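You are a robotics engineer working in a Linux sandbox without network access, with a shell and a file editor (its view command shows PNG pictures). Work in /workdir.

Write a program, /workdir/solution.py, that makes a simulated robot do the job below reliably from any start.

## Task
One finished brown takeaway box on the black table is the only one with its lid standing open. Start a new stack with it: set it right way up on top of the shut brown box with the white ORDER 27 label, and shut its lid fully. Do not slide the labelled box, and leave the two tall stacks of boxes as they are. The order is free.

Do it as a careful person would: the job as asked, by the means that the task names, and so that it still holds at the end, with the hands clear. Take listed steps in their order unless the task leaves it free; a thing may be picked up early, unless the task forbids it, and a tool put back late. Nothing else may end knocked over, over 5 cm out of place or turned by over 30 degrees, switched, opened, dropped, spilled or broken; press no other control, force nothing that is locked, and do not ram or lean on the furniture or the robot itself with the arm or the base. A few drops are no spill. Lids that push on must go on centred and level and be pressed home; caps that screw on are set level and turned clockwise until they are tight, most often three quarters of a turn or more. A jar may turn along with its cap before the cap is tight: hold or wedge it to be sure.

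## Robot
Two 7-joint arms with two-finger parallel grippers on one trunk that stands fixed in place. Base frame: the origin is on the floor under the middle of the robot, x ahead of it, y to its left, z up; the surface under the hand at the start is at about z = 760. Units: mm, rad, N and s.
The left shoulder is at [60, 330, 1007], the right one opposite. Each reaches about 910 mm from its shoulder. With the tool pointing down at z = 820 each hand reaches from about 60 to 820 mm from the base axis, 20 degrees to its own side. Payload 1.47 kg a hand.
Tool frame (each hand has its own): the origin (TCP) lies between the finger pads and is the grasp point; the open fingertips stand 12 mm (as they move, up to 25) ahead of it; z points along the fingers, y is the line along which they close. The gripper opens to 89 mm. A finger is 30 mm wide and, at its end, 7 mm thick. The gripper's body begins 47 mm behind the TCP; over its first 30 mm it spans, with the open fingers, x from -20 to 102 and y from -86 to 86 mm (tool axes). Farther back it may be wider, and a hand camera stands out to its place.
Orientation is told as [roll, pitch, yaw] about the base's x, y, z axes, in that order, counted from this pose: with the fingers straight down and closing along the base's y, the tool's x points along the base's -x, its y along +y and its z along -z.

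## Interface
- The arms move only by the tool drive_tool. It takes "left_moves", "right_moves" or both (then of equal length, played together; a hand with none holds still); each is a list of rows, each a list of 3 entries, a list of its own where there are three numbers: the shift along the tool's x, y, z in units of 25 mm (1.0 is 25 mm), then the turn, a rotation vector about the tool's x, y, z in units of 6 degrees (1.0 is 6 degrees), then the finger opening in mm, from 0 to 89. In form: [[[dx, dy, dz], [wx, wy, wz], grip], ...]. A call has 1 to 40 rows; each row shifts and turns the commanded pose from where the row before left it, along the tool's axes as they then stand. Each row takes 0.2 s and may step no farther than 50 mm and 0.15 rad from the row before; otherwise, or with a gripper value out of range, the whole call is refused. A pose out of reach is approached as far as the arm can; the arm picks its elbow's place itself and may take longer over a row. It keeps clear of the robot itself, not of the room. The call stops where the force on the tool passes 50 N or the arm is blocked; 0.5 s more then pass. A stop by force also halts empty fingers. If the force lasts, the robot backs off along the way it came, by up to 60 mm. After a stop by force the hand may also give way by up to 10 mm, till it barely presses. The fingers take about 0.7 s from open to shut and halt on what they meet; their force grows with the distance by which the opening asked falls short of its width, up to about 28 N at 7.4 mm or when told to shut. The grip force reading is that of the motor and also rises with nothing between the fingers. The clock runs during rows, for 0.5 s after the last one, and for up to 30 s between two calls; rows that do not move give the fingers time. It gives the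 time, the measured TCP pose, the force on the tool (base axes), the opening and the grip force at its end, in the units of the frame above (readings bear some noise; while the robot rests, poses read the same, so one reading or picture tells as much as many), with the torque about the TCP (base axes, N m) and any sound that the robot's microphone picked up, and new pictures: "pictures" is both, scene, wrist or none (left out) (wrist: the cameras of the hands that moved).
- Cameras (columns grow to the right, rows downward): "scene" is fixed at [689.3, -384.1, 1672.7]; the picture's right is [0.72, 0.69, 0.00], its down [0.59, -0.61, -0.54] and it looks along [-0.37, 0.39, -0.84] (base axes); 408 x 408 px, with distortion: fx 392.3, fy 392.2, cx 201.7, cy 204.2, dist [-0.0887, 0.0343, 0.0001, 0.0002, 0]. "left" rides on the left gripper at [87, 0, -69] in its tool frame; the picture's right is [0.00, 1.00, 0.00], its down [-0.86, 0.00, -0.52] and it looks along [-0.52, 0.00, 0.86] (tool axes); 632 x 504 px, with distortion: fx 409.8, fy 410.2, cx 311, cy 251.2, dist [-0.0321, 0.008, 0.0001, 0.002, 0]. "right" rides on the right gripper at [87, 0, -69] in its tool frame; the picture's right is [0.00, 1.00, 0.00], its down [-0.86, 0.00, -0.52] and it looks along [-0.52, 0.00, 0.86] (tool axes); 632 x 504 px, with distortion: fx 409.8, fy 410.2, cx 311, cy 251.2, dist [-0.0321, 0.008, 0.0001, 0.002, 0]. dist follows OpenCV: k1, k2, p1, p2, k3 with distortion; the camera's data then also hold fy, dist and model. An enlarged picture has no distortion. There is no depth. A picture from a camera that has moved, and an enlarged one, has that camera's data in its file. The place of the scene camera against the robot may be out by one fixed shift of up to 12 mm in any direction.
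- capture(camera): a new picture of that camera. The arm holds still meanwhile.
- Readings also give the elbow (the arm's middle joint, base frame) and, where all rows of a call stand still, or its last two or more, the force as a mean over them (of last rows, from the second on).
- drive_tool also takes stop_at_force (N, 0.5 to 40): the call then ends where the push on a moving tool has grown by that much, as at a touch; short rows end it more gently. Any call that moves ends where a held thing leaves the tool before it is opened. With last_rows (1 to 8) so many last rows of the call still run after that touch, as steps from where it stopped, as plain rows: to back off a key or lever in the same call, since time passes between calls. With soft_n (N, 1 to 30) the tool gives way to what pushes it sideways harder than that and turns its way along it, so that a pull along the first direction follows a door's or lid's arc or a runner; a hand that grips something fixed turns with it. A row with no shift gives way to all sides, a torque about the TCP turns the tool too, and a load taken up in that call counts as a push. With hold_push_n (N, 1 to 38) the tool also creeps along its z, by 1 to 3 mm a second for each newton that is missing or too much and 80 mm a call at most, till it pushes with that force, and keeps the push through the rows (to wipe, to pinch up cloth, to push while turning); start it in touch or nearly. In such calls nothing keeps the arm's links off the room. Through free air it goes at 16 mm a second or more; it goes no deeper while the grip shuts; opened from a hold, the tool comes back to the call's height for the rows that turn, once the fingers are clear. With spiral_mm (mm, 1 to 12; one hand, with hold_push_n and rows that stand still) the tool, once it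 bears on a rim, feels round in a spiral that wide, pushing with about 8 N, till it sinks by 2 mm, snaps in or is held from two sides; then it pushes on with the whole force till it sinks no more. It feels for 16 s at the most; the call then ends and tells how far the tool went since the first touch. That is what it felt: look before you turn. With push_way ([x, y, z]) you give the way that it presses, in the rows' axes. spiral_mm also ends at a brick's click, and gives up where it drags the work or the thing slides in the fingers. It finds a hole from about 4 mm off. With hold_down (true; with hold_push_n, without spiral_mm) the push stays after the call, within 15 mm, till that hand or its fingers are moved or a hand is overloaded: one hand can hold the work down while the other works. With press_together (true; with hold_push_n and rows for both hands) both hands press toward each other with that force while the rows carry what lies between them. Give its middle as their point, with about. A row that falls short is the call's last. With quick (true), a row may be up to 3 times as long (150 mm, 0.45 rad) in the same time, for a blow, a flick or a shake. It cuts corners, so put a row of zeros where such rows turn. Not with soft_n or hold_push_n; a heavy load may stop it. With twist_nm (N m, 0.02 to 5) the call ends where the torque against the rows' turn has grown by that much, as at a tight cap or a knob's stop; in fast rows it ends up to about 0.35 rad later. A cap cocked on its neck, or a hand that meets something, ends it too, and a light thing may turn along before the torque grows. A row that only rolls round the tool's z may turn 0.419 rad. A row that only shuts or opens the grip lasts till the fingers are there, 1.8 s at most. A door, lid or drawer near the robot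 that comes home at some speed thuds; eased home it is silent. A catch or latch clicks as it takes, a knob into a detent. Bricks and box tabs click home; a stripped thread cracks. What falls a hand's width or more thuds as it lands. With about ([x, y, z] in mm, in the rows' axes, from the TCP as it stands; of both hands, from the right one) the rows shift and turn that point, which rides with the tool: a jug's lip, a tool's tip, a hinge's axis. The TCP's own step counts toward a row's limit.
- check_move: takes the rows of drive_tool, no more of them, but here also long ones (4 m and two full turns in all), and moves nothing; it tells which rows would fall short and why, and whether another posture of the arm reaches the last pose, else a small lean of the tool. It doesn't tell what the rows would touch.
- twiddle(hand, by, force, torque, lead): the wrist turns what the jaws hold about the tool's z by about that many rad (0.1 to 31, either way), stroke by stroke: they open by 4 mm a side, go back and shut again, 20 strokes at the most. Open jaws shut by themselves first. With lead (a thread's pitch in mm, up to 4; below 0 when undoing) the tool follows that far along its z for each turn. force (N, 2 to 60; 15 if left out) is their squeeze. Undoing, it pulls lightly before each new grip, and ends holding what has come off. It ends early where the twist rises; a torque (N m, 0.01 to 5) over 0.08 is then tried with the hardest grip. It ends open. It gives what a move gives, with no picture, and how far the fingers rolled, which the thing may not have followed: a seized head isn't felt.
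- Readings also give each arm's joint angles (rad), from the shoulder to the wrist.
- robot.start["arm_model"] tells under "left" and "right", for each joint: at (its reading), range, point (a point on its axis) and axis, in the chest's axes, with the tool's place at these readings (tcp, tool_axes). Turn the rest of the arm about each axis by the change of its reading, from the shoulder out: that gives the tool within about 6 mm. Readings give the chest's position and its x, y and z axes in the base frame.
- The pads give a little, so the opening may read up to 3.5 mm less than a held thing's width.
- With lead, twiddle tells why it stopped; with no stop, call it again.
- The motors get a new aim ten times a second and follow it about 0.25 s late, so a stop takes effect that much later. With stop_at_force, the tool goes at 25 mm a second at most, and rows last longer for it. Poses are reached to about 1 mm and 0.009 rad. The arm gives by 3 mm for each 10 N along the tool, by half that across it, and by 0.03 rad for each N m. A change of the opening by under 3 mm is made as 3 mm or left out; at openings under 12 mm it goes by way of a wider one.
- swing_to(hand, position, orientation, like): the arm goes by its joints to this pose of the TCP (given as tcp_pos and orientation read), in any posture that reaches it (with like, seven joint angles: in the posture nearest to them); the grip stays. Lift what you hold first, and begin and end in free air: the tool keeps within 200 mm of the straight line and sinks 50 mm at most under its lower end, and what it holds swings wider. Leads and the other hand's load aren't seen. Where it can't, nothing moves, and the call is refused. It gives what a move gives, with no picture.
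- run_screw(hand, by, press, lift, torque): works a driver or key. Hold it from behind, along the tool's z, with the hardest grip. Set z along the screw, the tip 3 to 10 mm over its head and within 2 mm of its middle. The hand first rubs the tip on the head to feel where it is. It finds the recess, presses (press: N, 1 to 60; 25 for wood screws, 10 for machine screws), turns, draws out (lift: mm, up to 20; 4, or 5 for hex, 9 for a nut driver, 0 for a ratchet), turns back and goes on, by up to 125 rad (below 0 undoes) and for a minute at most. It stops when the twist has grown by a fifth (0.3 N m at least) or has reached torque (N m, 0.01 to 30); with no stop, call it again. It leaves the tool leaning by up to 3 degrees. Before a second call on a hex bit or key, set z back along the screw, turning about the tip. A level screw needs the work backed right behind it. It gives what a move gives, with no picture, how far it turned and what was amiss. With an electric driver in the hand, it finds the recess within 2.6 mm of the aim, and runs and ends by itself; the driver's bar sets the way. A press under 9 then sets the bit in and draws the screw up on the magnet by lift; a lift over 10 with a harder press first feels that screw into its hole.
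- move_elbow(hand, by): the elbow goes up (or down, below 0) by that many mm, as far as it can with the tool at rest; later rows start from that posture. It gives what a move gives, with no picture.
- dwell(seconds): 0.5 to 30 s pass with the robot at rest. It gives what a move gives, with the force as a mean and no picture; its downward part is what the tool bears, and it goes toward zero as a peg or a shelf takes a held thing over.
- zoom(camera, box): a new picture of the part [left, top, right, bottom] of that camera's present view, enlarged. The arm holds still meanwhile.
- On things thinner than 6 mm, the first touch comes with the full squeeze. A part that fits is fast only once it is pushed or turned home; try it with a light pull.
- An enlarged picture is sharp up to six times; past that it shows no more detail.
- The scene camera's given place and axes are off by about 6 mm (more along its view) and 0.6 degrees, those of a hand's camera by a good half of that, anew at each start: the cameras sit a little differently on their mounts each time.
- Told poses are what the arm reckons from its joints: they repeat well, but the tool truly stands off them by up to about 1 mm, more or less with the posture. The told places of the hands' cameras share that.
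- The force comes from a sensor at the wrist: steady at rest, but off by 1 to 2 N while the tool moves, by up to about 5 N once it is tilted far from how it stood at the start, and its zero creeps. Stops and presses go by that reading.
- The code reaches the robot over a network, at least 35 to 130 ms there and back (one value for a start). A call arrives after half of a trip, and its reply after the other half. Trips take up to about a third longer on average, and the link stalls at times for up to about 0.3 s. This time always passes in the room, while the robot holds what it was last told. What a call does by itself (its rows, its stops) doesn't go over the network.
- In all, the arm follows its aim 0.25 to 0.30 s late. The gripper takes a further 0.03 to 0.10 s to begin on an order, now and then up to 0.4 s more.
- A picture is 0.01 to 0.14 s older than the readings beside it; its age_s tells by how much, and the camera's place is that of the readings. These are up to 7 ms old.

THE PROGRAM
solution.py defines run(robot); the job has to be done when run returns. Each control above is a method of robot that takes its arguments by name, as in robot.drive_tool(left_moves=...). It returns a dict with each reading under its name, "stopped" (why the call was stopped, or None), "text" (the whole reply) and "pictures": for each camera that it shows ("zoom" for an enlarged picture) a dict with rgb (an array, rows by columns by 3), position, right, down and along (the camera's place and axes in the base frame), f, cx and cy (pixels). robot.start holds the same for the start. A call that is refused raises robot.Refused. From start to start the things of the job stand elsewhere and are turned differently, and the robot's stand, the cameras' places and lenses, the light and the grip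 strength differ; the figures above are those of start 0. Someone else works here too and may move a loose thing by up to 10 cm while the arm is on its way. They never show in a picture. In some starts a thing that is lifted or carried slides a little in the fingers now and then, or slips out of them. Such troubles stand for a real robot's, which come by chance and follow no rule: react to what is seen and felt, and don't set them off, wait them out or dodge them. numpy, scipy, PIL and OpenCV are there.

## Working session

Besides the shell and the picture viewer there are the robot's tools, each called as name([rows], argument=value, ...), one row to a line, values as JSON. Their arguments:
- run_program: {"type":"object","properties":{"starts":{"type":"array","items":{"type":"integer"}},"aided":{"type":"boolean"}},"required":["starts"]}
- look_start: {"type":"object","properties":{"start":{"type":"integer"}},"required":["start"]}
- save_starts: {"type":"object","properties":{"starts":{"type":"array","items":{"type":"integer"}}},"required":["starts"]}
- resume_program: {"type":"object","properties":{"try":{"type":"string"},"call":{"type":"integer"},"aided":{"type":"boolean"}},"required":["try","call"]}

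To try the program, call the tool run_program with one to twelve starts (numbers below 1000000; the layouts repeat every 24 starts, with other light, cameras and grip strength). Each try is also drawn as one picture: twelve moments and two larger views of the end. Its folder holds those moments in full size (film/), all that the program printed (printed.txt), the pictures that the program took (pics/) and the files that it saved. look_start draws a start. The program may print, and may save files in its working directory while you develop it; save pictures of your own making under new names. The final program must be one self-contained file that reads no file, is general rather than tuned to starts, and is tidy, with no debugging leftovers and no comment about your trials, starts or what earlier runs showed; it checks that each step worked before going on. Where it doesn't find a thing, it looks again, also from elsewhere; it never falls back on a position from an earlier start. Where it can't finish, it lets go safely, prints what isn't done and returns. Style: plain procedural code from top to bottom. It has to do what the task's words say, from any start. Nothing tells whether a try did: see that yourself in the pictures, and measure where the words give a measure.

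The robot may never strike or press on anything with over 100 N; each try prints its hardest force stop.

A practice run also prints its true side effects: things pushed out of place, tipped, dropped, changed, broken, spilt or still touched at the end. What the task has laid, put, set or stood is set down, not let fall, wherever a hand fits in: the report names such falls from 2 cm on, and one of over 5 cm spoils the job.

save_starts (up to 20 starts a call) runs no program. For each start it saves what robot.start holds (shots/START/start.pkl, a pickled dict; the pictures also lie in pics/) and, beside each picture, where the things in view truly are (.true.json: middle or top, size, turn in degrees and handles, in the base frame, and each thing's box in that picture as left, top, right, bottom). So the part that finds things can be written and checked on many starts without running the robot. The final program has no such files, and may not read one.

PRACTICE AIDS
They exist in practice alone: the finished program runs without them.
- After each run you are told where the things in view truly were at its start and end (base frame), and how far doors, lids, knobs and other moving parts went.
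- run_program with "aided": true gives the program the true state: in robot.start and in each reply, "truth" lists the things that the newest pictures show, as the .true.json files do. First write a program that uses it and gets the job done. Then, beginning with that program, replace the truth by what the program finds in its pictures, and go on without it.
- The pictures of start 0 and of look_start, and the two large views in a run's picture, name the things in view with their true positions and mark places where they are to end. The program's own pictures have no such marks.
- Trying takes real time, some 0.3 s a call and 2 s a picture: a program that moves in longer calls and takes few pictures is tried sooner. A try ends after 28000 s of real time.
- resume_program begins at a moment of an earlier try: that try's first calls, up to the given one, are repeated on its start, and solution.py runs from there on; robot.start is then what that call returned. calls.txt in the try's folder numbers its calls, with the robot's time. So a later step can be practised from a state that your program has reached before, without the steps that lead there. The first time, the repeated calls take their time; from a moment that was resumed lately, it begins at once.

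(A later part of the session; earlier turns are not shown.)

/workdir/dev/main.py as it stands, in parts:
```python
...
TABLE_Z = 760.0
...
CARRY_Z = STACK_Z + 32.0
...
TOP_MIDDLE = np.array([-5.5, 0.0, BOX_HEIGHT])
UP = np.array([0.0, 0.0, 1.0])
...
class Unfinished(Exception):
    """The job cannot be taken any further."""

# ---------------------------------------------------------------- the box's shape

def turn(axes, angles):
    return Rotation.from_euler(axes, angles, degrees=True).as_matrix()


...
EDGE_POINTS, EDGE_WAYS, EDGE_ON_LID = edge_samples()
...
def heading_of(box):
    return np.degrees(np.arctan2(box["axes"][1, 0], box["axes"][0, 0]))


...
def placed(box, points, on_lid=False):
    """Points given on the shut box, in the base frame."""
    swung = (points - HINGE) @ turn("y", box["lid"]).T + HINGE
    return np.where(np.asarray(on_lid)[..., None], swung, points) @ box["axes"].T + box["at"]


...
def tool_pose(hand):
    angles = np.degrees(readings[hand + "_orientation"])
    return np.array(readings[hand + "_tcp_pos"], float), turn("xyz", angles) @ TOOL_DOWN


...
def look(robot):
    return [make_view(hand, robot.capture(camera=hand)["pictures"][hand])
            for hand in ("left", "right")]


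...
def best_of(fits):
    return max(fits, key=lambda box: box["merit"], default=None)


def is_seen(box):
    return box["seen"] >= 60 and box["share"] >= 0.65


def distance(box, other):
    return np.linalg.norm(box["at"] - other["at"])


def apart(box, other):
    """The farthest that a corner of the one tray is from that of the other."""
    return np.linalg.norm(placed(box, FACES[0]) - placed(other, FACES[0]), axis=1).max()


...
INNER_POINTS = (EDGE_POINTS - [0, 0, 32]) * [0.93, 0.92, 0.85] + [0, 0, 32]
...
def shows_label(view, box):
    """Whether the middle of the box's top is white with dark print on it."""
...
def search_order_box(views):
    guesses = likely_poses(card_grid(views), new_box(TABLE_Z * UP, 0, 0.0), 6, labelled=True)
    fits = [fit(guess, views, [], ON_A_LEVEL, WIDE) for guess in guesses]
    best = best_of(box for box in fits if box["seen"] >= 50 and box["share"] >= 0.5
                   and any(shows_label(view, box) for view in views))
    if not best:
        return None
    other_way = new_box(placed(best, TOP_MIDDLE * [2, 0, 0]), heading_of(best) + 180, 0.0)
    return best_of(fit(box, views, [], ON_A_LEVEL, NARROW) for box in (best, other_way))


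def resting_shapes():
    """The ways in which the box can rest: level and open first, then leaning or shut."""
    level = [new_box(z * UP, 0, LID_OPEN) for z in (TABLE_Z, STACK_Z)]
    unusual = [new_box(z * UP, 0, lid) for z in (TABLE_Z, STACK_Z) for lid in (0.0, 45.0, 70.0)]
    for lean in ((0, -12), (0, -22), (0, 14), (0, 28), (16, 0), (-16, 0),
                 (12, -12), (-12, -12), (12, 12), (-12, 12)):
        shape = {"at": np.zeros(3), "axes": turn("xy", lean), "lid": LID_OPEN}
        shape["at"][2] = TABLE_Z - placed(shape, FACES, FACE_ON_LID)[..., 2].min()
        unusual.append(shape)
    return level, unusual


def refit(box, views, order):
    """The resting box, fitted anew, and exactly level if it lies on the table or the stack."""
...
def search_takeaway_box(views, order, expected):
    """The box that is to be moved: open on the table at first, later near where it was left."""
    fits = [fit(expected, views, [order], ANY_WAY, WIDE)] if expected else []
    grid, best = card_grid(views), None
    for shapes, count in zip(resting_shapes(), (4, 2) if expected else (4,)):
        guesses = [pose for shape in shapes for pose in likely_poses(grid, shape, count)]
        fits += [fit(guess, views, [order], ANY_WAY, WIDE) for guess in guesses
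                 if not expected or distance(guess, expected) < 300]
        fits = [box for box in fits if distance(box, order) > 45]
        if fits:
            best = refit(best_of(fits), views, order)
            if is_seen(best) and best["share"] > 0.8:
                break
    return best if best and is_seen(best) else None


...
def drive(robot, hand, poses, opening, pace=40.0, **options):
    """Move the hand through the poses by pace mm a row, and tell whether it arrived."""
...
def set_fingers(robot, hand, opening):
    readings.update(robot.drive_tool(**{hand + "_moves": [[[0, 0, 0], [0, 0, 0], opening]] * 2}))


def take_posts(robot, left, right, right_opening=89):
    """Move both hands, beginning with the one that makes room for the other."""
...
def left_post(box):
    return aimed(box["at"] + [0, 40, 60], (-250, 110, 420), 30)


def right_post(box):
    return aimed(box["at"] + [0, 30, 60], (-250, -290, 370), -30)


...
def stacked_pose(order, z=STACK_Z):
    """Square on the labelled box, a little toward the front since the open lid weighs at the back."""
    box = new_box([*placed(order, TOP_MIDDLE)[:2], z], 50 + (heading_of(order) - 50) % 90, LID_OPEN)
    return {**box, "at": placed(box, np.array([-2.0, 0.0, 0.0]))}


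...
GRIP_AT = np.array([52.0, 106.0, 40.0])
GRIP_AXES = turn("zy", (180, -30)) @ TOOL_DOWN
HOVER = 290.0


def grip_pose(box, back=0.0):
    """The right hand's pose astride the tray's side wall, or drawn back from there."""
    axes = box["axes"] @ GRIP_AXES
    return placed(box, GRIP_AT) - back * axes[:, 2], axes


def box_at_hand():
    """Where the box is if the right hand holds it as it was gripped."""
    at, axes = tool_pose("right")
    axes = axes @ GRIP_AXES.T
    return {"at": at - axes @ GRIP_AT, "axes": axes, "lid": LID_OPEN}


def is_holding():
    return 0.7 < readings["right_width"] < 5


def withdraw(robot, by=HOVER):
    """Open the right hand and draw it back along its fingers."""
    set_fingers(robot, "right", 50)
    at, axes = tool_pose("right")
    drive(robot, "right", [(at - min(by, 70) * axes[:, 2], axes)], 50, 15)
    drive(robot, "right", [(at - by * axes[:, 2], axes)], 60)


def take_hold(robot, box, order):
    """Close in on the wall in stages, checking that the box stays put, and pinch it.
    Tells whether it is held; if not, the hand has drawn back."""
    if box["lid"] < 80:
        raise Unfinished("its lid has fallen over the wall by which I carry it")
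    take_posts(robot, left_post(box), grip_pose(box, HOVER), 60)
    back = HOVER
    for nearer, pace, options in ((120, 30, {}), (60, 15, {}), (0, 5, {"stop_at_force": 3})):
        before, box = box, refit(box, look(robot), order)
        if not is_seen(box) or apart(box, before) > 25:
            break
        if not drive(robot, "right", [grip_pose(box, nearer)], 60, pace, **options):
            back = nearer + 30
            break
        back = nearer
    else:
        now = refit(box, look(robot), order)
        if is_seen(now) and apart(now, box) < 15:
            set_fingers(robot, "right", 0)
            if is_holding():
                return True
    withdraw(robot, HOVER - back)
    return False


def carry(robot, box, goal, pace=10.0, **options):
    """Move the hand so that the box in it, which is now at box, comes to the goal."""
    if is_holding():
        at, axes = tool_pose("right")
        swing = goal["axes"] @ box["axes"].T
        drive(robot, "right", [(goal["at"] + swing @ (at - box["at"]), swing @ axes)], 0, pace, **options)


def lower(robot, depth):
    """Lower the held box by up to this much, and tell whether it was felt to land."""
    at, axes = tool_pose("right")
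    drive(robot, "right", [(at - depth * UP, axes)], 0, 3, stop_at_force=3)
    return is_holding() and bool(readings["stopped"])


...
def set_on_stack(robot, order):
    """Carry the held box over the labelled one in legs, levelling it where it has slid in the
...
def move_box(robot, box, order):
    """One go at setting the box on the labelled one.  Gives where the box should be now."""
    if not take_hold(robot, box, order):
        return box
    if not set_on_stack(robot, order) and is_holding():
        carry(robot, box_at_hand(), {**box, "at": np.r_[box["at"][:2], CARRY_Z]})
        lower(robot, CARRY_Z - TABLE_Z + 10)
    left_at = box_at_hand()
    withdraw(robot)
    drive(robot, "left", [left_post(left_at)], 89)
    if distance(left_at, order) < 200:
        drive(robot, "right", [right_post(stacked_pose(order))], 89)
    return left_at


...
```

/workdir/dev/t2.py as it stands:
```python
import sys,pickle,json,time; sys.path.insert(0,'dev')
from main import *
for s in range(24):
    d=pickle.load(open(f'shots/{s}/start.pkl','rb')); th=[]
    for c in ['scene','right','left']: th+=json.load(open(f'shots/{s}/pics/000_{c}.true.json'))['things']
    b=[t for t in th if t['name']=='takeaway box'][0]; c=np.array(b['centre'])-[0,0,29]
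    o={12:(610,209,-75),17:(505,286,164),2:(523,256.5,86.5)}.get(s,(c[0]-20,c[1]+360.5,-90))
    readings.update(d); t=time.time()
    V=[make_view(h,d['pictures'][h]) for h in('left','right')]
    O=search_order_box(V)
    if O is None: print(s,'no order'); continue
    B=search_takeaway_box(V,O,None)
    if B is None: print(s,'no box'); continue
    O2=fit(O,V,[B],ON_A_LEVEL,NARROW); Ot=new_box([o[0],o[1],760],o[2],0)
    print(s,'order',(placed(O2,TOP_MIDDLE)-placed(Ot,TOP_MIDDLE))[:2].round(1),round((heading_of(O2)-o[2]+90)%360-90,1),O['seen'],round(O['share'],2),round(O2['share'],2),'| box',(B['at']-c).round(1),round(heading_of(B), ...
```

View /workdir/runs/010_start2/film.png

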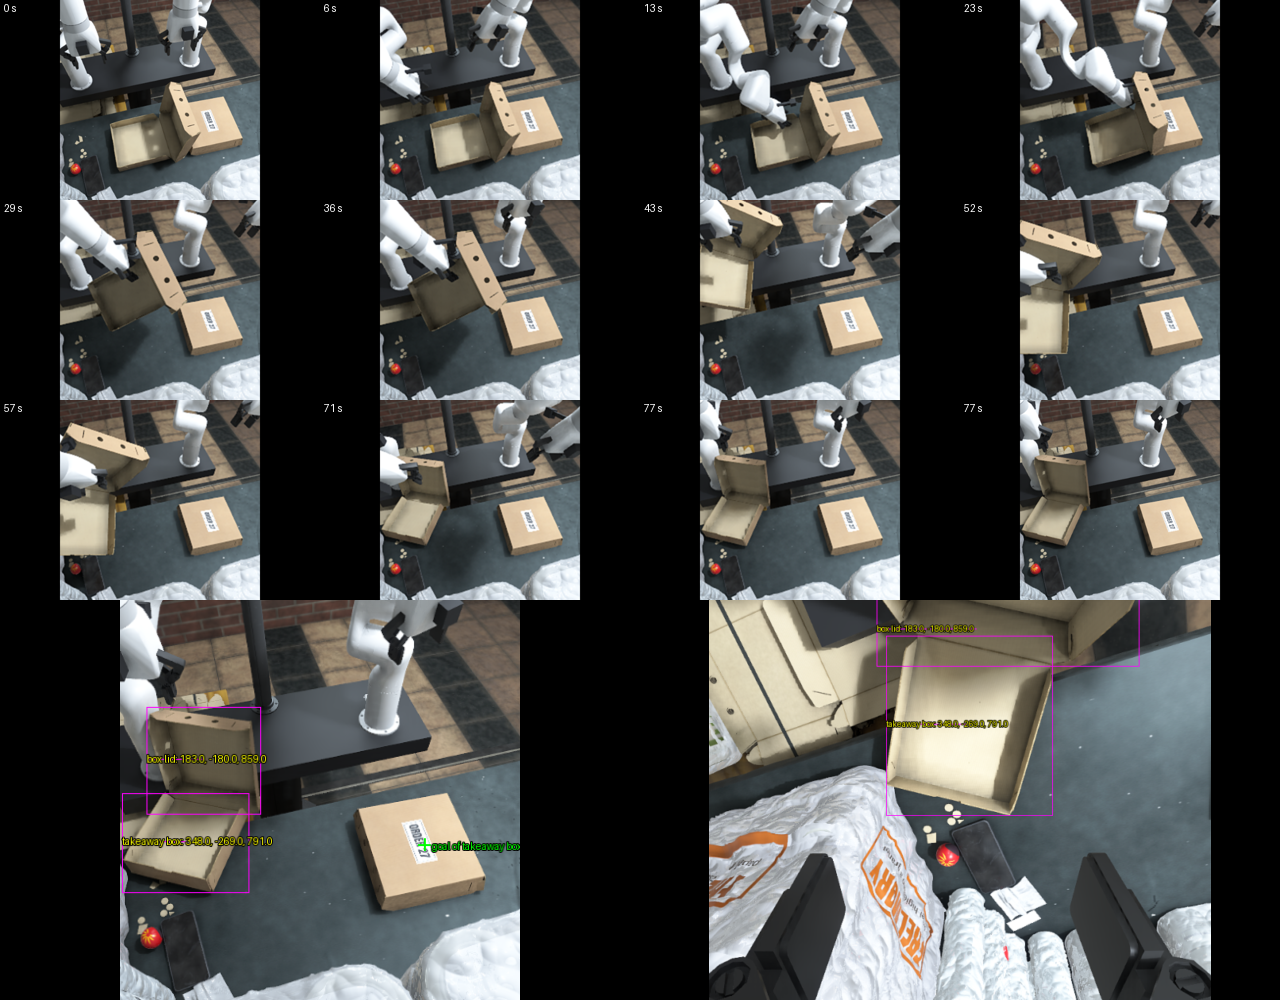

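```bash
cd /workdir; cat > dev/ed.py <<'E'
s=open('/workdir/dev/main.py').read()
def rep(a,b):
    global s
    assert s.count(a)==1,(s.count(a),a)
    s=s.replace(a,b)
def block(a,b,new):
    global s
    i=s.index(a); j=s.index(b,i); s=s[:i]+new+s[j:]
def save():
    open('/workdir/dev/main.py','w').write(s)
    open('/workdir/solution.py','w').write(s+open('/workdir/dev/wrap.py').read())
E
python3 - <<'E'
import sys; sys.path.insert(0,'dev')
from ed import *
block('    best = best_of(box for box in fits if box["seen"] >= 50','def resting_shapes','''    return best_of(box for box in fits if box["seen"] >= 50 and box["share"] >= 0.5
                   and any(shows_label(view, box) for view in views))


def overlaps(box, order):
    """Whether the box reaches well into the labelled one, so that it cannot be there."""
    points = (placed(box, INNER_POINTS, EDGE_ON_LID) - order["at"]) @ order["axes"]
    return np.any(np.all(np.abs(points - TOP_MIDDLE * [1, 1, 0]) < [105, 105, 52], axis=1))


''')
rep('fits = [box for box in fits if distance(box, order) > 45]','fits = [box for box in fits if not overlaps(box, order)]')
rep('''for lean in ((0, -12), (0, -22), (0, 14), (0, 28), (16, 0), (-16, 0),''','''for lean in ((0, -15), (0, 14), (0, 28), (16, 0), (-16, 0),''')
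block('HOVER = 290.0','def box_at_hand','''

def grip_pose(box, back=0.0):
    """The right hand's pose astride the tray's side wall, or drawn back from there."""
    axes = box["axes"] @ GRIP_AXES
    return placed(box, GRIP_AT) - back * axes[:, 2], axes


def hover_pose(box):
    at, axes = grip_pose(box, 120)
    return at + turn("z", heading_of(box)) @ [-60, 0, 160], axes


''')
block('def withdraw(','def carry(','''def withdraw(robot):
    """Open the right hand and draw it back along its fingers, then up."""
    box = box_at_hand()
    set_fingers(robot, "right", 50)
    drive(robot, "right", [grip_pose(box, 70)], 50, 15)
    drive(robot, "right", [grip_pose(box, 120), hover_pose(box)], 60)


def back_out(robot):
    """Leave a box that has slipped out.  Its lid may lean over the hand's camera, so the hand
    goes toward the tray's front before it rises."""
    at, axes = tool_pose("right")
    front = at + turn("z", heading_of(box_at_hand())) @ [-130, 0, 15]
    set_fingers(robot, "right", 50)
    drive(robot, "right", [(front, axes)], 50, 15)
    drive(robot, "right", [(front + 200 * UP, axes)], 60, 25)


def take_hold(robot, box, order):
    """Close in on the wall in stages, checking that the box stays put, and pinch it.
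    Tells whether it is held."""
    for back, pace, options in ((120, 30, {}), (60, 15, {}), (0, 5, {"stop_at_force": 3})):
        before, box = box, refit(box, look(robot), order)
        if not (is_seen(box) and apart(box, before) < 25
                and drive(robot, "right", [grip_pose(box, back)], 60, pace, **options)):
            return False
    before, box = box, refit(box, look(robot), order)
    if is_seen(box) and apart(box, before) < 15:
        set_fingers(robot, "right", 0)
    return is_holding()


''')
block('    if not take_hold(robot, box, order):','# ------------------------------','''    if box["lid"] < 80:
        raise Unfinished("its lid has fallen over the wall by which I carry it")
    take_posts(robot, left_post(box), hover_pose(box), 60)
    if not take_hold(robot, box, order):
        at, axes = tool_pose("right")
        back = max(0.0, 120 - np.linalg.norm(at - grip_pose(box)[0]))
        drive(robot, "right", [(at - back * axes[:, 2], axes), hover_pose(box)], 60, 20)
        return box
    if not set_on_stack(robot, order) and is_holding():
        carry(robot, box_at_hand(), {**box, "at": np.r_[box["at"][:2], CARRY_Z]})
        lower(robot, CARRY_Z - TABLE_Z + 10)
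    left_at = box_at_hand()
    if is_holding():
        withdraw(robot)
    else:
        back_out(robot)
    drive(robot, "left", [left_post(left_at)], 89)
    if distance(left_at, order) < 130:
        drive(robot, "right", [right_post(stacked_pose(order))], 89)
    return left_at


''')
save()
E
python3 dev/t2.py | cut -c1-110
```

```text
0 order [ 3.4 -3.6] 180.1 146 0.97 0.97 | box [ 3.1 -4.4  0. ] 89.9 0.0 99.4 346 0.99 t 1.2
1 order [-3.6 -0. ] -0.1 173 0.99 1.0 | box [-4.7 -1.1  0. ] 90.1 0.0 99.1 313 0.99 t 1.1
2 order [ 3.3 -4.6] 181.2 104 0.95 0.95 | box [ 2.1 -3.9  0. ] 90.0 0.0 98.0 266 0.93 t 1.1
3 order [-1.4  3.2] -0.1 177 0.99 1.0 | box [-2.5  1.9  0. ] 90.0 0.0 99.0 301 0.96 t 1.2
4 order [-0.5 -7.5] 180.1 119 0.98 0.98 | box [-1.3 -6.2  0. ] 90.1 0.0 97.9 239 1.0 t 1.3
5 order [ 3.  -5.6] 0.4 157 0.98 1.0 | box [ 3.9 -4.   0. ] 90.3 0.0 98.0 335 0.99 t 1.3
6 order [-0.7 -1.9] -0.1 167 0.99 1.0 | box [-0.8  0.6 -0. ] 90.2 0.0 98.1 380 1.0 t 1.3
7 order [ 0.  -3.1] 0.2 151 1.0 1.0 | box [-0.2 -0.4 -0. ] 90.3 0.0 98.0 252 0.99 t 0.9
8 order [-0.2  2.8] -0.1 172 0.99 1.0 | box [-1.8  2.4 -0. ] 89.7 0.0 98.3 316 0.99 t 0.8
9 order [-1.7 -0.3] 0.4 142 0.99 0.99 | box [ 1.  -1.8  0. ] 90.0 0.0 99.0 344 0.99 t 1.0
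10 order [ 0.5 -1.1] 0.1 158 0.95 1.0 | box [ 0.6 -3.  -0. ] 89.9 0.0 99.2 309 0.98 t 0.9
11 order [ 0.9 -1.6] -0.1 152 0.98 1.0 | box [-1.9 -1.5 -0. ] 89.5 0.0 99.1 327 0.97 t 0.6
12 order [-3.2 -6.1] 180.4 182 0.96 0.97 | box [-3.5 -5.1 -0. ] 89.9 0.0 98.7 289 0.99 t 0.6
13 order [-9.9  1.3] 179.8 134 0.97 0.98 | box [-3.8 -8.4  0. ] 89.1 0.0 100.2 248 0.89 t 0.7
14 order [-5.  -3.7] 0.3 150 1.0 1.0 | box [-3.8 -2.7  0. ] 90.1 0.0 97.8 261 0.99 t 0.8
15 order [6.5 3.7] 180.0 133 0.98 0.98 | box [2.9 3.6 0. ] 89.9 0.0 98.5 246 1.0 t 0.7
16 order [ 3.4 -3.2] 0.4 157 0.99 1.0 | box [ 2.4 -3.5 -0. ] 90.0 0.0 98.9 318 0.98 t 0.7
17 order [-6.3  0.9] -0.4 150 1.0 1.0 | box [-5.1 -1.6  0. ] 89.9 0.0 98.3 306 1.0 t 1.2
18 order [1.9 0.9] 0.3 152 0.97 0.99 | box [ 0.2 -3.9 -0. ] 89.5 0.0 99.9 276 0.91 t 0.7
19 order [-0.5 -2.5] -0.0 172 0.99 1.0 | box [-1.5 -3.2  0. ] 90.0 0.0 98.6 290 0.99 t 0.7
20 order [0.3 1.7] -0.3 148 1.0 1.0 | box [-2.4  1.1  0. ] 90.1 0.0 98.0 292 1.0 t 0.7
21 order [-2.2 -0.8] 0.2 180 0.99 1.0 | box [-2.5 -2.   0. ] 89.8 0.0 98.5 319 0.99 t 0.7
22 order [-1.5  1.8] 0.6 139 0.99 1.0 | box [ 1.5  1.8 -0. ] 90.1 0.0 98.4 293 0.98 t 0.9
23 order [ 2.1 -2.8] -0.0 164 1.0 1.0 | box [ 1.2 -1.   0. ] 89.9 0.0 98.0 301 1.0 t 0.7
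```

run_program(starts=[2,12,26,36], aided=true)

```text
start 2: the program ran to its end; ended at 374 s after 349 calls; force stops 0; side effects: none; picture: runs/011_start2/film.png
truly, at the start (base frame, mm): takeaway box middle [520.0, -81.0, 789.0], turned 90.0 degrees; box lid middle [520.0, 100.0, 874.0], turned to 98.0 degrees (shut 0.0, open 98.0); box lid middle [523.0, 253.0, 808.0], turned to -0.0 degrees (shut 0.0, open 98.0); cardboard scrap middle [431.0, -360.0, 761.0], turned -90.0 degrees; cardboard disc middle [490.0, -346.0, 761.0], turned -90.0 degrees; cardboard disc middle [506.0, -336.0, 761.0], turned -90.0 degrees; sleeve of 6 oz foam cups middle [709.0, -378.0, 975.0], turned -90.0 degrees; cardboard scrap middle [522.0, -332.0, 761.0], turned -90.0 degrees; cardboard disc middle [518.0, -350.0, 761.0], turned -90.0 degrees
truly, at the end (base frame, mm): takeaway box middle [525.0, 244.0, 853.0], turned 86.0 degrees; order box middle [524.0, 257.0, 789.0], turned 86.0 degrees; box lid middle [536.0, 424.0, 939.0], turned to 98.0 degrees (shut 0.0, open 98.0)
truly, parts that move: box lid turns from 0 (shut) to 98 (open) degrees: 98 at the start, 98 to 98 on the way, 98 at the end; box lid turns from 0 (shut) to 98 (open) degrees: -0 at the start, -0 to 2.2 on the way, 2.2 at the end; box lid turns from 0 (shut) to 98 (open) degrees: 98 at the start, 98 to 98 on the way, 98 at the end; tray right corner tab turns from 90 (shut) to 0 (open) degrees: -0.1 at the start, -0.1 to -0.1 on the way, -0.1 at the end; tray right corner tab turns from 90 (shut) to 0 (open) degrees: -0 at the start, -0 to -0 on the way, -0 at the end; tray right corner tab turns from 90 (shut) to 0 (open) degrees: -0 at the start, -0 to -0 on the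 way, -0 at the end; tray right corner tab turns from 90 (shut) to 0 (open) degrees: 0.3 at the start, 0.3 to 0.3 on the way, 0.3 at the end; tray right corner tab turns from 90 (shut) to 0 (open) degrees: -0 at the start, -0 to -0 on the way, -0 at the end
Not done: the box is not stacked and shut; it is not on the stack

start 12: the program ran to its end; ended at 272 s after 249 calls; force stops 0; side effects: none; picture: runs/011_start12/film.png
truly, at the start (base frame, mm): takeaway box middle [620.0, -230.0, 789.0], turned 90.0 degrees; order box middle [610.0, 209.0, 789.0], turned -75.0 degrees; box lid middle [620.0, -50.0, 874.0], turned to 98.0 degrees (shut 0.0, open 98.0)
truly, at the end (base frame, mm): takeaway box middle [603.0, 224.0, 853.0], turned 104.0 degrees; order box middle [610.0, 210.0, 789.0], turned -75.0 degrees; box lid middle [561.0, 399.0, 939.0], turned to 98.0 degrees (shut 0.0, open 98.0); box lid middle [561.0, 715.0, 1130.0], turned to -0.0 degrees (shut 0.0, open 98.0); box lid middle [554.0, 700.0, 1065.0], turned to -0.0 degrees (shut 0.0, open 98.0); takeaway box middle [557.0, 715.0, 1111.0], turned -180.0 degrees; takeaway box middle [550.0, 700.0, 1046.0], turned -180.0 degrees; box lid middle [571.0, 697.0, 1001.0], turned to -0.0 degrees (shut 0.0, open 98.0)
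truly, parts that move: box lid turns from 0 (shut) to 98 (open) degrees: 98 at the start, 98 to 98 on the way, 98 at the end; tray right corner tab turns from 90 (shut) to 0 (open) degrees: -0.1 at the start, -0.1 to -0.1 on the way, -0.1 at the end; tray right corner tab turns from 90 (shut) to 0 (open) degrees: -0 at the start, -0 to -0 on the way, -0 at the end; tray right corner tab turns from 90 (shut) to 0 (open) degrees: -0 at the start, -0 to -0 on the way, -0 at the end; tray right corner tab turns from 90 (shut) to 0 (open) degrees: 0.3 at the start, 0.3 to 0.3 on the way, 0.3 at the end; tray right corner tab turns from 90 (shut) to 0 (open) degrees: -0 at the start, -0 to -0 on the way, -0 at the end; tray right corner tab turns from 90 (shut) to 0 (open) degrees: 0.3 at the start, 0.3 to 0.3 on the way, 0.3 at the end; tray right corner tab turns from 90 (shut) to 0 (open) degrees: -0 at the start, -0 to -0 on the way, -0 at the end
Not done: the box is not stacked and shut; it is not on the stack

start 26: the program ran to its end; ended at 110 s after 99 calls; force stops 0; side effects: none; picture: runs/011_start26/film.png
truly, at the start (base frame, mm): takeaway box middle [520.0, -81.0, 789.0], turned 90.0 degrees; box lid middle [520.0, 100.0, 874.0], turned to 98.0 degrees (shut 0.0, open 98.0); box lid middle [523.0, 253.0, 808.0], turned to -0.0 degrees (shut 0.0, open 98.0)
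truly, at the end (base frame, mm): takeaway box middle [520.0, 248.0, 853.0], turned 85.0 degrees; box lid middle [520.0, 245.0, 872.0], turned to -0.0 degrees (shut 0.0, open 98.0)
truly, parts that move: box lid turns from 0 (shut) to 98 (open) degrees: 98 at the start, 98 to 98 on the way, 98 at the end; box lid turns from 0 (shut) to 98 (open) degrees: -0 at the start, -0 to -0 on the way, -0 at the end; box lid turns from 0 (shut) to 98 (open) degrees: 98 at the start, -0 to 98 on the way, -0 at the end; tray right corner tab turns from 90 (shut) to 0 (open) degrees: -0.1 at the start, -0.1 to -0.1 on the way, -0.1 at the end; tray right corner tab turns from 90 (shut) to 0 (open) degrees: -0 at the start, -0 to -0 on the way, -0 at the end; tray right corner tab turns from 90 (shut) to 0 (open) degrees: -0 at the start, -0 to -0 on the way, -0 at the end; tray right corner tab turns from 90 (shut) to 0 (open) degrees: 0.3 at the start, 0.3 to 0.3 on the way, 0.3 at the end; tray right corner tab turns from 90 (shut) to 0 (open) degrees: -0 at the start, -0 to -0 on the way, -0 at the end
Done: the box stands on the labelled box with its lid shut.

start 36: the program ran to its end; ended at 88 s after 66 calls; force stops 0; side effects: none; picture: runs/011_start36/film.png
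truly, at the start (base frame, mm): takeaway box middle [620.0, -231.0, 789.0], turned 90.0 degrees; order box middle [610.0, 209.0, 789.0], turned -75.0 degrees; box lid middle [620.0, -50.0, 874.0], turned to 98.0 degrees (shut 0.0, open 98.0)
truly, at the end (base frame, mm): takeaway box middle [611.0, 211.0, 853.0], turned 104.0 degrees; box lid middle [611.0, 207.0, 872.0], turned to -0.0 degrees (shut 0.0, open 98.0); box lid middle [561.0, 715.0, 1130.0], turned to -0.0 degrees (shut 0.0, open 98.0); box lid middle [554.0, 700.0, 1065.0], turned to -0.0 degrees (shut 0.0, open 98.0); takeaway box middle [557.0, 715.0, 1111.0], turned 180.0 degrees; takeaway box middle [551.0, 700.0, 1046.0], turned 180.0 degrees; box lid middle [571.0, 697.0, 1001.0], turned to -0.0 degrees (shut 0.0, open 98.0)
truly, parts that move: box lid turns from 0 (shut) to 98 (open) degrees: 98 at the start, 98 to 98 on the way, 98 at the end; tray right corner tab turns from 90 (shut) to 0 (open) degrees: -0.1 at the start, -0.1 to -0.1 on the way, -0.1 at the end; tray right corner tab turns from 90 (shut) to 0 (open) degrees: -0 at the start, -0 to -0 on the way, -0 at the end; tray right corner tab turns from 90 (shut) to 0 (open) degrees: -0 at the start, -0 to -0 on the way, -0 at the end; tray right corner tab turns from 90 (shut) to 0 (open) degrees: 0.3 at the start, 0.3 to 0.3 on the way, 0.3 at the end; tray right corner tab turns from 90 (shut) to 0 (open) degrees: -0 at the start, -0 to -0 on the way, -0 at the end; tray right corner tab turns from 90 (shut) to 0 (open) degrees: 0.3 at the start, 0.3 to 0.3 on the way, 0.3 at the end; tray right corner tab turns from 90 (shut) to 0 (open) degrees: -0 at the start, -0 to -0 on the way, -0 at the end
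Done: the box stands on the labelled box with its lid shut.
```

```bash
cd /workdir; cat > dev/lg.sh <<'E'
#!/bin/bash
# lg.sh run [from] [to]: compact log
sed -n "${2:-1},${3:-999}p" runs/$1/log.txt | sed -E 's/ el\[[^]]*\]//; s/\.0,/,/g; s/\.0\]/]/g; s/ +/ /g; s/\(right hand\): the //; s/\([0-9.]+s\)//; s/set_on_stack/SOS/g; s/take_hold/TH/g; s/move_box/MB/g; s/track_order_box/ord/; s/search_takeaway_box/SEARCH/; s/force on the tool changed.*/TOUCH/' | cut -c1-170
E
chmod +x dev/lg.sh; dev/lg.sh 011_start2 | grep -v 'TH<MB\|refit<TH\|set_fingers\|take_posts\|withdraw' | head -90
```

```text
search_order_box<survey: [525.7 251.7 789. ] h87.8 t0.0 l0.0 n103 s0.93  || T [520, -81, 789] 90.0 tilt 0 lid 98.0 ord [523. 256.]
SEARCH<survey: [522.1 -84.8 789. ] h90.0 t0.0 l97.9 n261 s0.91  || T [520, -81, 789] 90.0 tilt 0 lid 98.0 ord [523. 256.]
ord<survey: [525.5 251. 789. ] h87.3 t0.0 l0.0 n99 s0.98  || T [520, -81, 789] 90.0 tilt 0 lid 98.0 ord [523. 256.]
 #17 r carry<SOS t17 [417. -32. 829.] w2.1 F[-0.2, 0.7, -1.5] 
 #18 r carry<SOS t19 [418. -32. 896.] w2.1 F[-0.4, 0.7, -2] 
 #19 l SOS<MB t21 [ 359. 395. 1168.] w88.8 F[1.2, -0.9, -0.1] 
fit<SOS: [525.3 -84.6 885.3] h90.0 t3.1 l98.2 n84 s0.98  || T [524, -81, 885] 90.0 tilt 0 lid 98.0 ord [523. 256.]
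ord<SOS: [527.5 254.2 789. ] h87.1 t0.0 l0.0 n138 s0.99  || T [524, -81, 885] 90.0 tilt 0 lid 98.0 ord [523. 256.]
 #22 r carry<SOS t26 [422. 141. 892.] w2.1 F[0, 0.1, -1.8] 
fit<SOS: [525.4 82.7 886.5] h86.8 t3.2 l97.7 n48 s0.77  || T [525, 86, 885] 87.0 tilt 3 lid 98.0 ord [523. 256.]
ord<SOS: [528.7 254.7 789. ] h86.6 t0.0 l0.0 n102 s0.94  || T [525, 86, 885] 87.0 tilt 3 lid 98.0 ord [523. 256.]
 #25 r carry<SOS t30 [426. 305. 895.] w2.1 F[-0.5, 0.9, -1.5] 
fit<SOS: [528.7 249.9 884.5] h86.7 t5.8 l98.0 n87 s1.00  || T [528, 251, 879] 87.0 tilt 6 lid 98.0 ord [523. 256.]
ord<SOS: [527.4 245.7 789. ] h86.5 t0.0 l0.0 n47 s0.96  || T [528, 251, 879] 87.0 tilt 6 lid 98.0 ord [523. 256.]
 #28 r carry<SOS t32 [426. 301. 901.] w2.1 F[0, 1, -1.6] 
fit<SOS: [529.4 247. 885.1] h86.9 t0.8 l98.0 n91 s1.00  || T [528, 248, 879] 87.0 tilt 1 lid 98.0 ord [523. 256.]
ord<SOS: [527.2 252.1 789. ] h86.0 t0.0 l0.0 n47 s0.87  || T [528, 248, 879] 87.0 tilt 1 lid 98.0 ord [523. 256.]
 #31 r carry<SOS t33 [424. 300. 901.] w2.1 F[0, 0.7, -1.7] 
 #32 r lower<SOS t36 [424. 300. 873.] w2.1 F[0.1, 1.2, -0.2] 12 TOUCH
 #36 l MB t42 [ 360. 389. 1235.] w88.8 F[0.8, -0.7, 0] 
 #37 r MB t45 [ 358. 25. 1192.] w88.8 F[0, 0.9, -1.6] 
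SEARCH<survey: [528.3 245.4 857.2] h85.6 t4.3 l95.1 n219 s0.88  || T [525, 246, 853] 86.0 tilt 0 lid 98.0 ord [523. 256.]
ord<survey: [527.7 258. 789. ] h86.7 t0.0 l0.0 n106 s0.99  || T [525, 246, 853] 86.0 tilt 0 lid 98.0 ord [523. 256.]
 #54 r carry<SOS t61 [429. 303. 894.] w2.1 F[0.1, 0.6, -1.7] 
 #55 r carry<SOS t62 [428. 304. 896.] w2.1 F[0, 0.7, -1.7] 
 #56 l SOS<MB t63 [ 362. 401. 1167.] w88.8 F[0.6, -0.7, 0] 
fit<SOS: [530. 244.1 886.7] h85.7 t0.7 l98.1 n89 s0.98  || T [529, 246, 885] 86.0 tilt 0 lid 98.0 ord [523. 256.]
ord<SOS: [527.5 250. 789. ] h86.2 t0.0 l0.0 n47 s0.87  || T [529, 246, 885] 86.0 tilt 0 lid 98.0 ord [523. 256.]
 #59 r carry<SOS t64 [425. 302. 895.] w2.1 F[-0.1, 0.7, -1.4] 
 #60 r lower<SOS t67 [425. 301. 864.] w2.1 F[0, 1, -0.1] 13 TOUCH
 #64 l MB t74 [ 360. 386. 1231.] w88.8 F[0.9, -0.6, 0.3] 
 #65 r MB t77 [ 360. 33. 1192.] w88.8 F[-0.2, 0.8, -1.2] 
SEARCH<survey: [529.4 243.6 857. ] h85.9 t4.9 l94.8 n222 s0.90  || T [526, 244, 853] 87.0 tilt 0 lid 98.0 ord [523. 256.]
ord<survey: [527.6 256.8 789. ] h86.4 t0.0 l0.0 n98 s0.96  || T [526, 244, 853] 87.0 tilt 0 lid 98.0 ord [523. 256.]
 #82 r carry<SOS t93 [429. 300. 894.] w2.1 F[0.2, 0.6, -1.6] 
 #83 r carry<SOS t94 [429. 301. 895.] w2.1 F[-0.2, 0.5, -2] 
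 #84 l SOS<MB t95 [ 360. 401. 1167.] w88.8 F[0.4, -0.8, 0.3] 
fit<SOS: [531.6 243.1 886. ] h86.3 t0.7 l98.1 n88 s0.96  || T [530, 245, 884] 87.0 tilt 0 lid 98.0 ord [523. 256.]
ord<SOS: [527.4 250.2 789. ] h86.3 t0.0 l0.0 n50 s0.91  || T [530, 245, 884] 87.0 tilt 0 lid 98.0 ord [523. 256.]
 #87 r carry<SOS t96 [424. 301. 896.] w2.1 F[0.2, 0.6, -1.5] 
 #88 r lower<SOS t100 [424. 300. 864.] w2.1 F[-0.1, 0.7, -0.1] 14 TOUCH
 #92 l MB t106 [ 360. 386. 1231.] w88.8 F[1.1, -0.4, 0.1] 
 #93 r MB t109 [ 359. 31. 1192.] w88.8 F[0, 0.8, -1.2] 
SEARCH<survey: [528.1 242.9 857.3] h85.9 t4.8 l94.8 n220 s0.89  || T [525, 244, 853] 87.0 tilt 0 lid 98.0 ord [523. 256.]
ord<survey: [527.8 257.2 789. ] h86.5 t0.0 l0.0 n101 s0.97  || T [525, 244, 853] 87.0 tilt 0 lid 98.0 ord [523. 256.]
 #110 r carry<SOS t125 [428. 299. 894.] w2.1 F[0, 0.5, -1.8] 
 #111 r carry<SOS t126 [427. 300. 896.] w2.1 F[-0.3, 0.5, -1.5] 
 #112 l SOS<MB t127 [ 362. 401. 1167.] w88.8 F[0.8, -0.8, 0.5] 
fit<SOS: [529.7 241.4 886.5] h86.2 t0.8 l98.0 n90 s0.99  || T [528, 243, 885] 86.0 tilt 0 lid 98.0 ord [523. 256.]
ord<SOS: [527. 247.9 789. ] h86.4 t0.0 l0.0 n48 s0.89  || T [528, 243, 885] 86.0 tilt 0 lid 98.0 ord [523. 256.]
 #115 r carry<SOS t128 [424. 298. 895.] w2.1 F[-0.1, 0.9, -1.8] 
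 #116 r lower<SOS t131 [424. 298. 863.] w2.1 F[-0.1, 0.7, -0.1] 14 TOUCH
 #120 l MB t138 [ 360. 383. 1230.] w88.8 F[0.9, -0.7, -0.1] 
 #121 r MB t142 [ 360. 31. 1194.] w88.8 F[-0.4, 0.7, -1] 
SEARCH<survey: [528.4 241.7 856.9] h85.8 t4.9 l94.8 n222 s0.90  || T [525, 242, 853] 87.0 tilt 0 lid 98.0 ord [523. 256.]
ord<survey: [527.9 257.1 789. ] h86.5 t0.0 l0.0 n99 s0.97  || T [525, 242, 853] 87.0 tilt 0 lid 98.0 ord [523. 256.]
 #138 r carry<SOS t158 [428. 297. 894.] w2.1 F[0, 0.6, -1.7] 
 #139 r carry<SOS t158 [428. 298. 896.] w2.1 F[0.1, 0.7, -1.7] 
 #140 l SOS<MB t160 [ 362. 400. 1167.] w88.8 F[0.6, -0.8, 0.2] 
fit<SOS: [530.5 240. 887.3] h86.3 t1.2 l98.1 n90 s1.00  || T [529, 242, 886] 87.0 tilt 0 lid 98.0 ord [523. 256.]
ord<SOS: [527.3 250.4 789. ] h86.2 t0.0 l0.0 n51 s0.93  || T [529, 242, 886] 87.0 tilt 0 lid 98.0 ord [523. 256.]
 #143 r carry<SOS t161 [424. 301. 896.] w2.1 F[0.2, 0.6, -1.7] 
 #144 r lower<SOS t164 [425. 301. 864.] w2.1 F[-0.4, 0.4, -0.2] 13 TOUCH
 #148 l MB t170 [ 361. 387. 1230.] w88.8 F[1, -0.4, 0] 
 #149 r MB t173 [ 360. 32. 1193.] w88.8 F[-0.2, 0.7, -1.4] 
SEARCH<survey: [529.2 244.2 857. ] h85.8 t4.7 l95.1 n223 s0.91  || T [526, 245, 853] 87.0 tilt 0 lid 98.0 ord [523. 256.]
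ord<survey: [528.2 257. 789. ] h86.5 t0.0 l0.0 n102 s0.98  || T [526, 245, 853] 87.0 tilt 0 lid 98.0 ord [523. 256.]
 #166 r carry<SOS t188 [430. 300. 894.] w2.1 F[0, 0.7, -1.8] 
 #167 r carry<SOS t189 [428. 300. 896.] w2.1 F[-0.1, 0.5, -1.8] 
 #168 l SOS<MB t190 [ 362. 400. 1168.] w88.8 F[0.8, -1.1, 0.4] 
fit<SOS: [530.9 242.8 886.5] h86.3 t0.9 l98.0 n90 s0.99  || T [529, 245, 885] 87.0 tilt 0 lid 98.0 ord [523. 256.]
ord<SOS: [527.4 248.5 789. ] h86.3 t0.0 l0.0 n48 s0.87  || T [529, 245, 885] 87.0 tilt 0 lid 98.0 ord [523. 256.]
 #171 r carry<SOS t191 [424. 299. 896.] w2.1 F[-0.1, 0.7, -1.6] 
 #172 r lower<SOS t195 [425. 299. 864.] w2.1 F[0.1, 1.4, 0.2] 14 TOUCH
 #176 l MB t201 [ 360. 384. 1231.] w88.8 F[0.9, -0.8, -0.2] 
 #177 r MB t204 [ 361. 31. 1192.] w88.8 F[-0.2, 0.7, -1.3] 
SEARCH<survey: [528.9 242.7 857.2] h85.9 t4.9 l94.9 n223 s0.91  || T [526, 243, 853] 87.0 tilt 0 lid 98.0 ord [523. 256.]
ord<survey: [528.1 256.6 789. ] h86.4 t0.0 l0.0 n100 s0.97  || T [526, 243, 853] 87.0 tilt 0 lid 98.0 ord [523. 256.]
 #194 r carry<SOS t220 [429. 299. 897.] w2.1 F[0.1, 1.1, 0.9] 
 #195 r carry<SOS t221 [429. 300. 897.] w2.1 F[-0.8, 1.4, 1.8] 
 #196 l SOS<MB t222 [ 362. 400. 1167.] w88.8 F[0.8, -1.1, 0.4] 
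fit<SOS: [532.7 242.2 882.9] h87.4 t1.8 l97.8 n82 s0.86  || T [531, 245, 853] 87.0 tilt 0 lid 98.0 ord [523. 256.]
ord<SOS: [528.1 246.4 789. ] h86.6 t0.0 l0.0 n47 s0.92  || T [531, 245, 853] 87.0 tilt 0 lid 98.0 ord [523. 256.]
 #199 r carry<SOS t223 [427. 297. 897.] w2.1 F[1.3, 1.6, 3.3] 
 #200 r lower<SOS t224 [427. 296. 897.] w2.1 F[0.5, 0.7, 0.8] 3 TOUCH
 #201 r carry<SOS t225 [426. 297. 897.] w2.1 F[-0.2, -0.6, 1.3] 
fit<SOS: [527.8 238.2 883.5] h86.2 t1.8 l97.8 n82 s0.85  || T [526, 241, 854] 86.0 tilt 0 lid 98.0 ord [523. 256.]
ord<SOS: [527.6 246.2 789. ] h86.3 t0.0 l0.0 n46 s0.92  || T [526, 241, 854] 86.0 tilt 0 lid 98.0 ord [523. 256.]
 #204 r carry<SOS t226 [425. 297. 897.] w2.1 F[0.8, 1.6, 0.4] 
 #205 r lower<SOS t228 [425. 297. 896.] w2.1 F[0.4, 0.6, 0] 2 TOUCH
```

```bash
cd /workdir; dev/lg.sh 011_start2 | awk '/#176 /{f=1} f' | head -42; dev/lg.sh 011_start2 | tail -12; python3 dev/show.py 011_start2 38 197
```

```text
 #176 l MB t201 [ 360. 384. 1231.] w88.8 F[0.9, -0.8, -0.2] 
 #177 r MB t204 [ 361. 31. 1192.] w88.8 F[-0.2, 0.7, -1.3] 
SEARCH<survey: [528.9 242.7 857.2] h85.9 t4.9 l94.9 n223 s0.91  || T [526, 243, 853] 87.0 tilt 0 lid 98.0 ord [523. 256.]
ord<survey: [528.1 256.6 789. ] h86.4 t0.0 l0.0 n100 s0.97  || T [526, 243, 853] 87.0 tilt 0 lid 98.0 ord [523. 256.]
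 #180 r take_posts<MB t209 [ 419. 192. 1133.] w60.1 F[0.1, 0.5, -0.8] 
 #181 l take_posts<MB t209 [ 362. 385. 1236.] w88.8 F[0.8, -1, -0.1] 
refit<TH: [528.1 243.7 853. ] h86.7 t0.0 l96.4 n187 s0.82  || T [526, 243, 853] 87.0 tilt 0 lid 98.0 ord [523. 256.]
 #184 r TH<MB t212 [422. 242. 968.] w60.1 F[-0.1, 0.5, -1.1] 
refit<TH: [530.9 241.6 853. ] h86.4 t0.0 l98.1 n120 s0.95  || T [526, 243, 853] 87.0 tilt 0 lid 98.0 ord [523. 256.]
 #187 r TH<MB t214 [426. 271. 916.] w60.1 F[-0.2, 0.5, -0.9] 
refit<TH: [531.5 240.8 853. ] h86.4 t0.0 l98.5 n112 s0.92  || T [526, 243, 853] 87.0 tilt 0 lid 98.0 ord [523. 256.]
 #190 r TH<MB t217 [429. 299. 865.] w60.1 F[-0.2, 0.4, -0.8] 
refit<TH: [532. 241. 853.] h86.5 t0.0 l98.3 n116 s0.93  || T [526, 243, 853] 87.0 tilt 0 lid 98.0 ord [523. 256.]
 #193 r set_fingers<TH t219 [429. 299. 865.] w2.1 F[-0.2, 0.8, -1] 
 #194 r carry<SOS t220 [429. 299. 897.] w2.1 F[0.1, 1.1, 0.9] 
 #195 r carry<SOS t221 [429. 300. 897.] w2.1 F[-0.8, 1.4, 1.8] 
 #196 l SOS<MB t222 [ 362. 400. 1167.] w88.8 F[0.8, -1.1, 0.4] 
fit<SOS: [532.7 242.2 882.9] h87.4 t1.8 l97.8 n82 s0.86  || T [531, 245, 853] 87.0 tilt 0 lid 98.0 ord [523. 256.]
ord<SOS: [528.1 246.4 789. ] h86.6 t0.0 l0.0 n47 s0.92  || T [531, 245, 853] 87.0 tilt 0 lid 98.0 ord [523. 256.]
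 #199 r carry<SOS t223 [427. 297. 897.] w2.1 F[1.3, 1.6, 3.3] 
 #200 r lower<SOS t224 [427. 296. 897.] w2.1 F[0.5, 0.7, 0.8] 3 TOUCH
 #201 r carry<SOS t225 [426. 297. 897.] w2.1 F[-0.2, -0.6, 1.3] 
fit<SOS: [527.8 238.2 883.5] h86.2 t1.8 l97.8 n82 s0.85  || T [526, 241, 854] 86.0 tilt 0 lid 98.0 ord [523. 256.]
ord<SOS: [527.6 246.2 789. ] h86.3 t0.0 l0.0 n46 s0.92  || T [526, 241, 854] 86.0 tilt 0 lid 98.0 ord [523. 256.]
 #204 r carry<SOS t226 [425. 297. 897.] w2.1 F[0.8, 1.6, 0.4] 
 #205 r lower<SOS t228 [425. 297. 896.] w2.1 F[0.4, 0.6, 0] 2 TOUCH
 #206 r carry<SOS t228 [425. 298. 897.] w2.1 F[0.7, 0.2, 0.2] 
fit<SOS: [528.1 239.2 883.7] h86.7 t1.6 l97.8 n85 s0.89  || T [526, 242, 854] 86.0 tilt 0 lid 98.0 ord [523. 256.]
ord<SOS: [527.6 247.5 789. ] h86.3 t0.0 l0.0 n47 s0.90  || T [526, 242, 854] 86.0 tilt 0 lid 98.0 ord [523. 256.]
 #209 r carry<SOS t229 [424. 298. 897.] w2.1 F[0.4, 0.3, -0.1] 
 #210 r lower<SOS t231 [425. 299. 896.] w2.1 F[0.4, 0.8, -0.5] 3 TOUCH
 #211 r carry<SOS t232 [426. 300. 897.] w2.1 F[-0.8, 0, 0.3] 
fit<SOS: [528. 240.4 883. ] h86.2 t1.7 l97.8 n84 s0.87  || T [526, 243, 854] 86.0 tilt 0 lid 98.0 ord [523. 256.]
ord<SOS: [527.5 246.7 789. ] h86.2 t0.0 l0.0 n47 s0.92  || T [526, 243, 854] 86.0 tilt 0 lid 98.0 ord [523. 256.]
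 #214 r carry<SOS t233 [424. 298. 897.] w2.1 F[-0.2, -0.4, 0.1] 
 #215 r lower<SOS t234 [424. 298. 897.] w2.1 F[0.3, 0.7, -0.2] 3 TOUCH
 #216 r carry<SOS t235 [425. 299. 897.] w2.1 F[-1.1, 0.4, 1.1] 
fit<SOS: [526.8 240.1 883. ] h86.1 t1.8 l97.8 n84 s0.88  || T [525, 243, 854] 86.0 tilt 0 lid 98.0 ord [523. 256.]
ord<SOS: [527.6 246.2 789. ] h86.2 t0.0 l0.0 n46 s0.92  || T [525, 243, 854] 86.0 tilt 0 lid 98.0 ord [523. 256.]
 #219 r carry<SOS t236 [426. 297. 896.] w2.1 F[-0.2, 1.4, 0.1] 
 #220 r lower<SOS t237 [426. 297. 896.] w2.1 F[0.1, 0.9, 0.1] 3 TOUCH
 #221 r carry<SOS t238 [426. 297. 897.] w2.1 F[0.4, 1.4, -0.3] 
 #338 l SOS<MB t358 [ 362. 401. 1168.] w88.8 F[0.7, -0.8, 0.3] 
fit<SOS: [532.6 242.2 887. ] h86.3 t0.7 l98.1 n88 s0.98  || T [531, 243, 886] 87.0 tilt 0 lid 98.0 ord [524. 257.]
ord<SOS: [527.9 251.3 789. ] h85.9 t0.0 l0.0 n51 s0.93  || T [531, 243, 886] 87.0 tilt 0 lid 98.0 ord [524. 257.]
 #341 r carry<SOS t360 [424. 303. 895.] w2.1 F[0.1, 0.7, -1.7] 
 #342 r lower<SOS t363 [424. 302. 863.] w2.1 F[0.1, 0.9, -0.3] 14 TOUCH
 #343 r set_fingers<withdraw t364 [424. 302. 863.] w50.0 F[-0.1, 0.6, -0.8] 
 #344 r withdraw<MB t366 [421. 267. 923.] w50.0 F[-0.1, 0.6, -1] 
 #345 r withdraw<MB t369 [ 417. 182. 1126.] w60.1 F[-0.4, 0.7, -0.6] 
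 #346 l MB t370 [ 360. 386. 1230.] w88.8 F[0.7, -0.7, 0.2] 
 #347 r MB t374 [ 361. 31. 1194.] w88.8 F[-0.3, 0.7, -1.1] 
SEARCH<survey: [528.1 244. 856.9] h85.7 t4.8 l94.9 n220 s0.89  || T [525, 244, 853] 86.0 tilt 0 lid 98.0 ord [524. 257.]
ord<survey: [528.3 257.6 789. ] h86.3 t0.0 l0.0 n101 s0.97  || T [525, 244, 853] 86.0 tilt 0 lid 98.0 ord [524. 257.]
38 left [(140, 0.95), (38, 1.0)]
38 right [(101, 0.98), (72, 1.0)]
197 left [(88, 1.0), (38, 0.95)]
197 right [(11, 1.0), (10, 1.0)]
```

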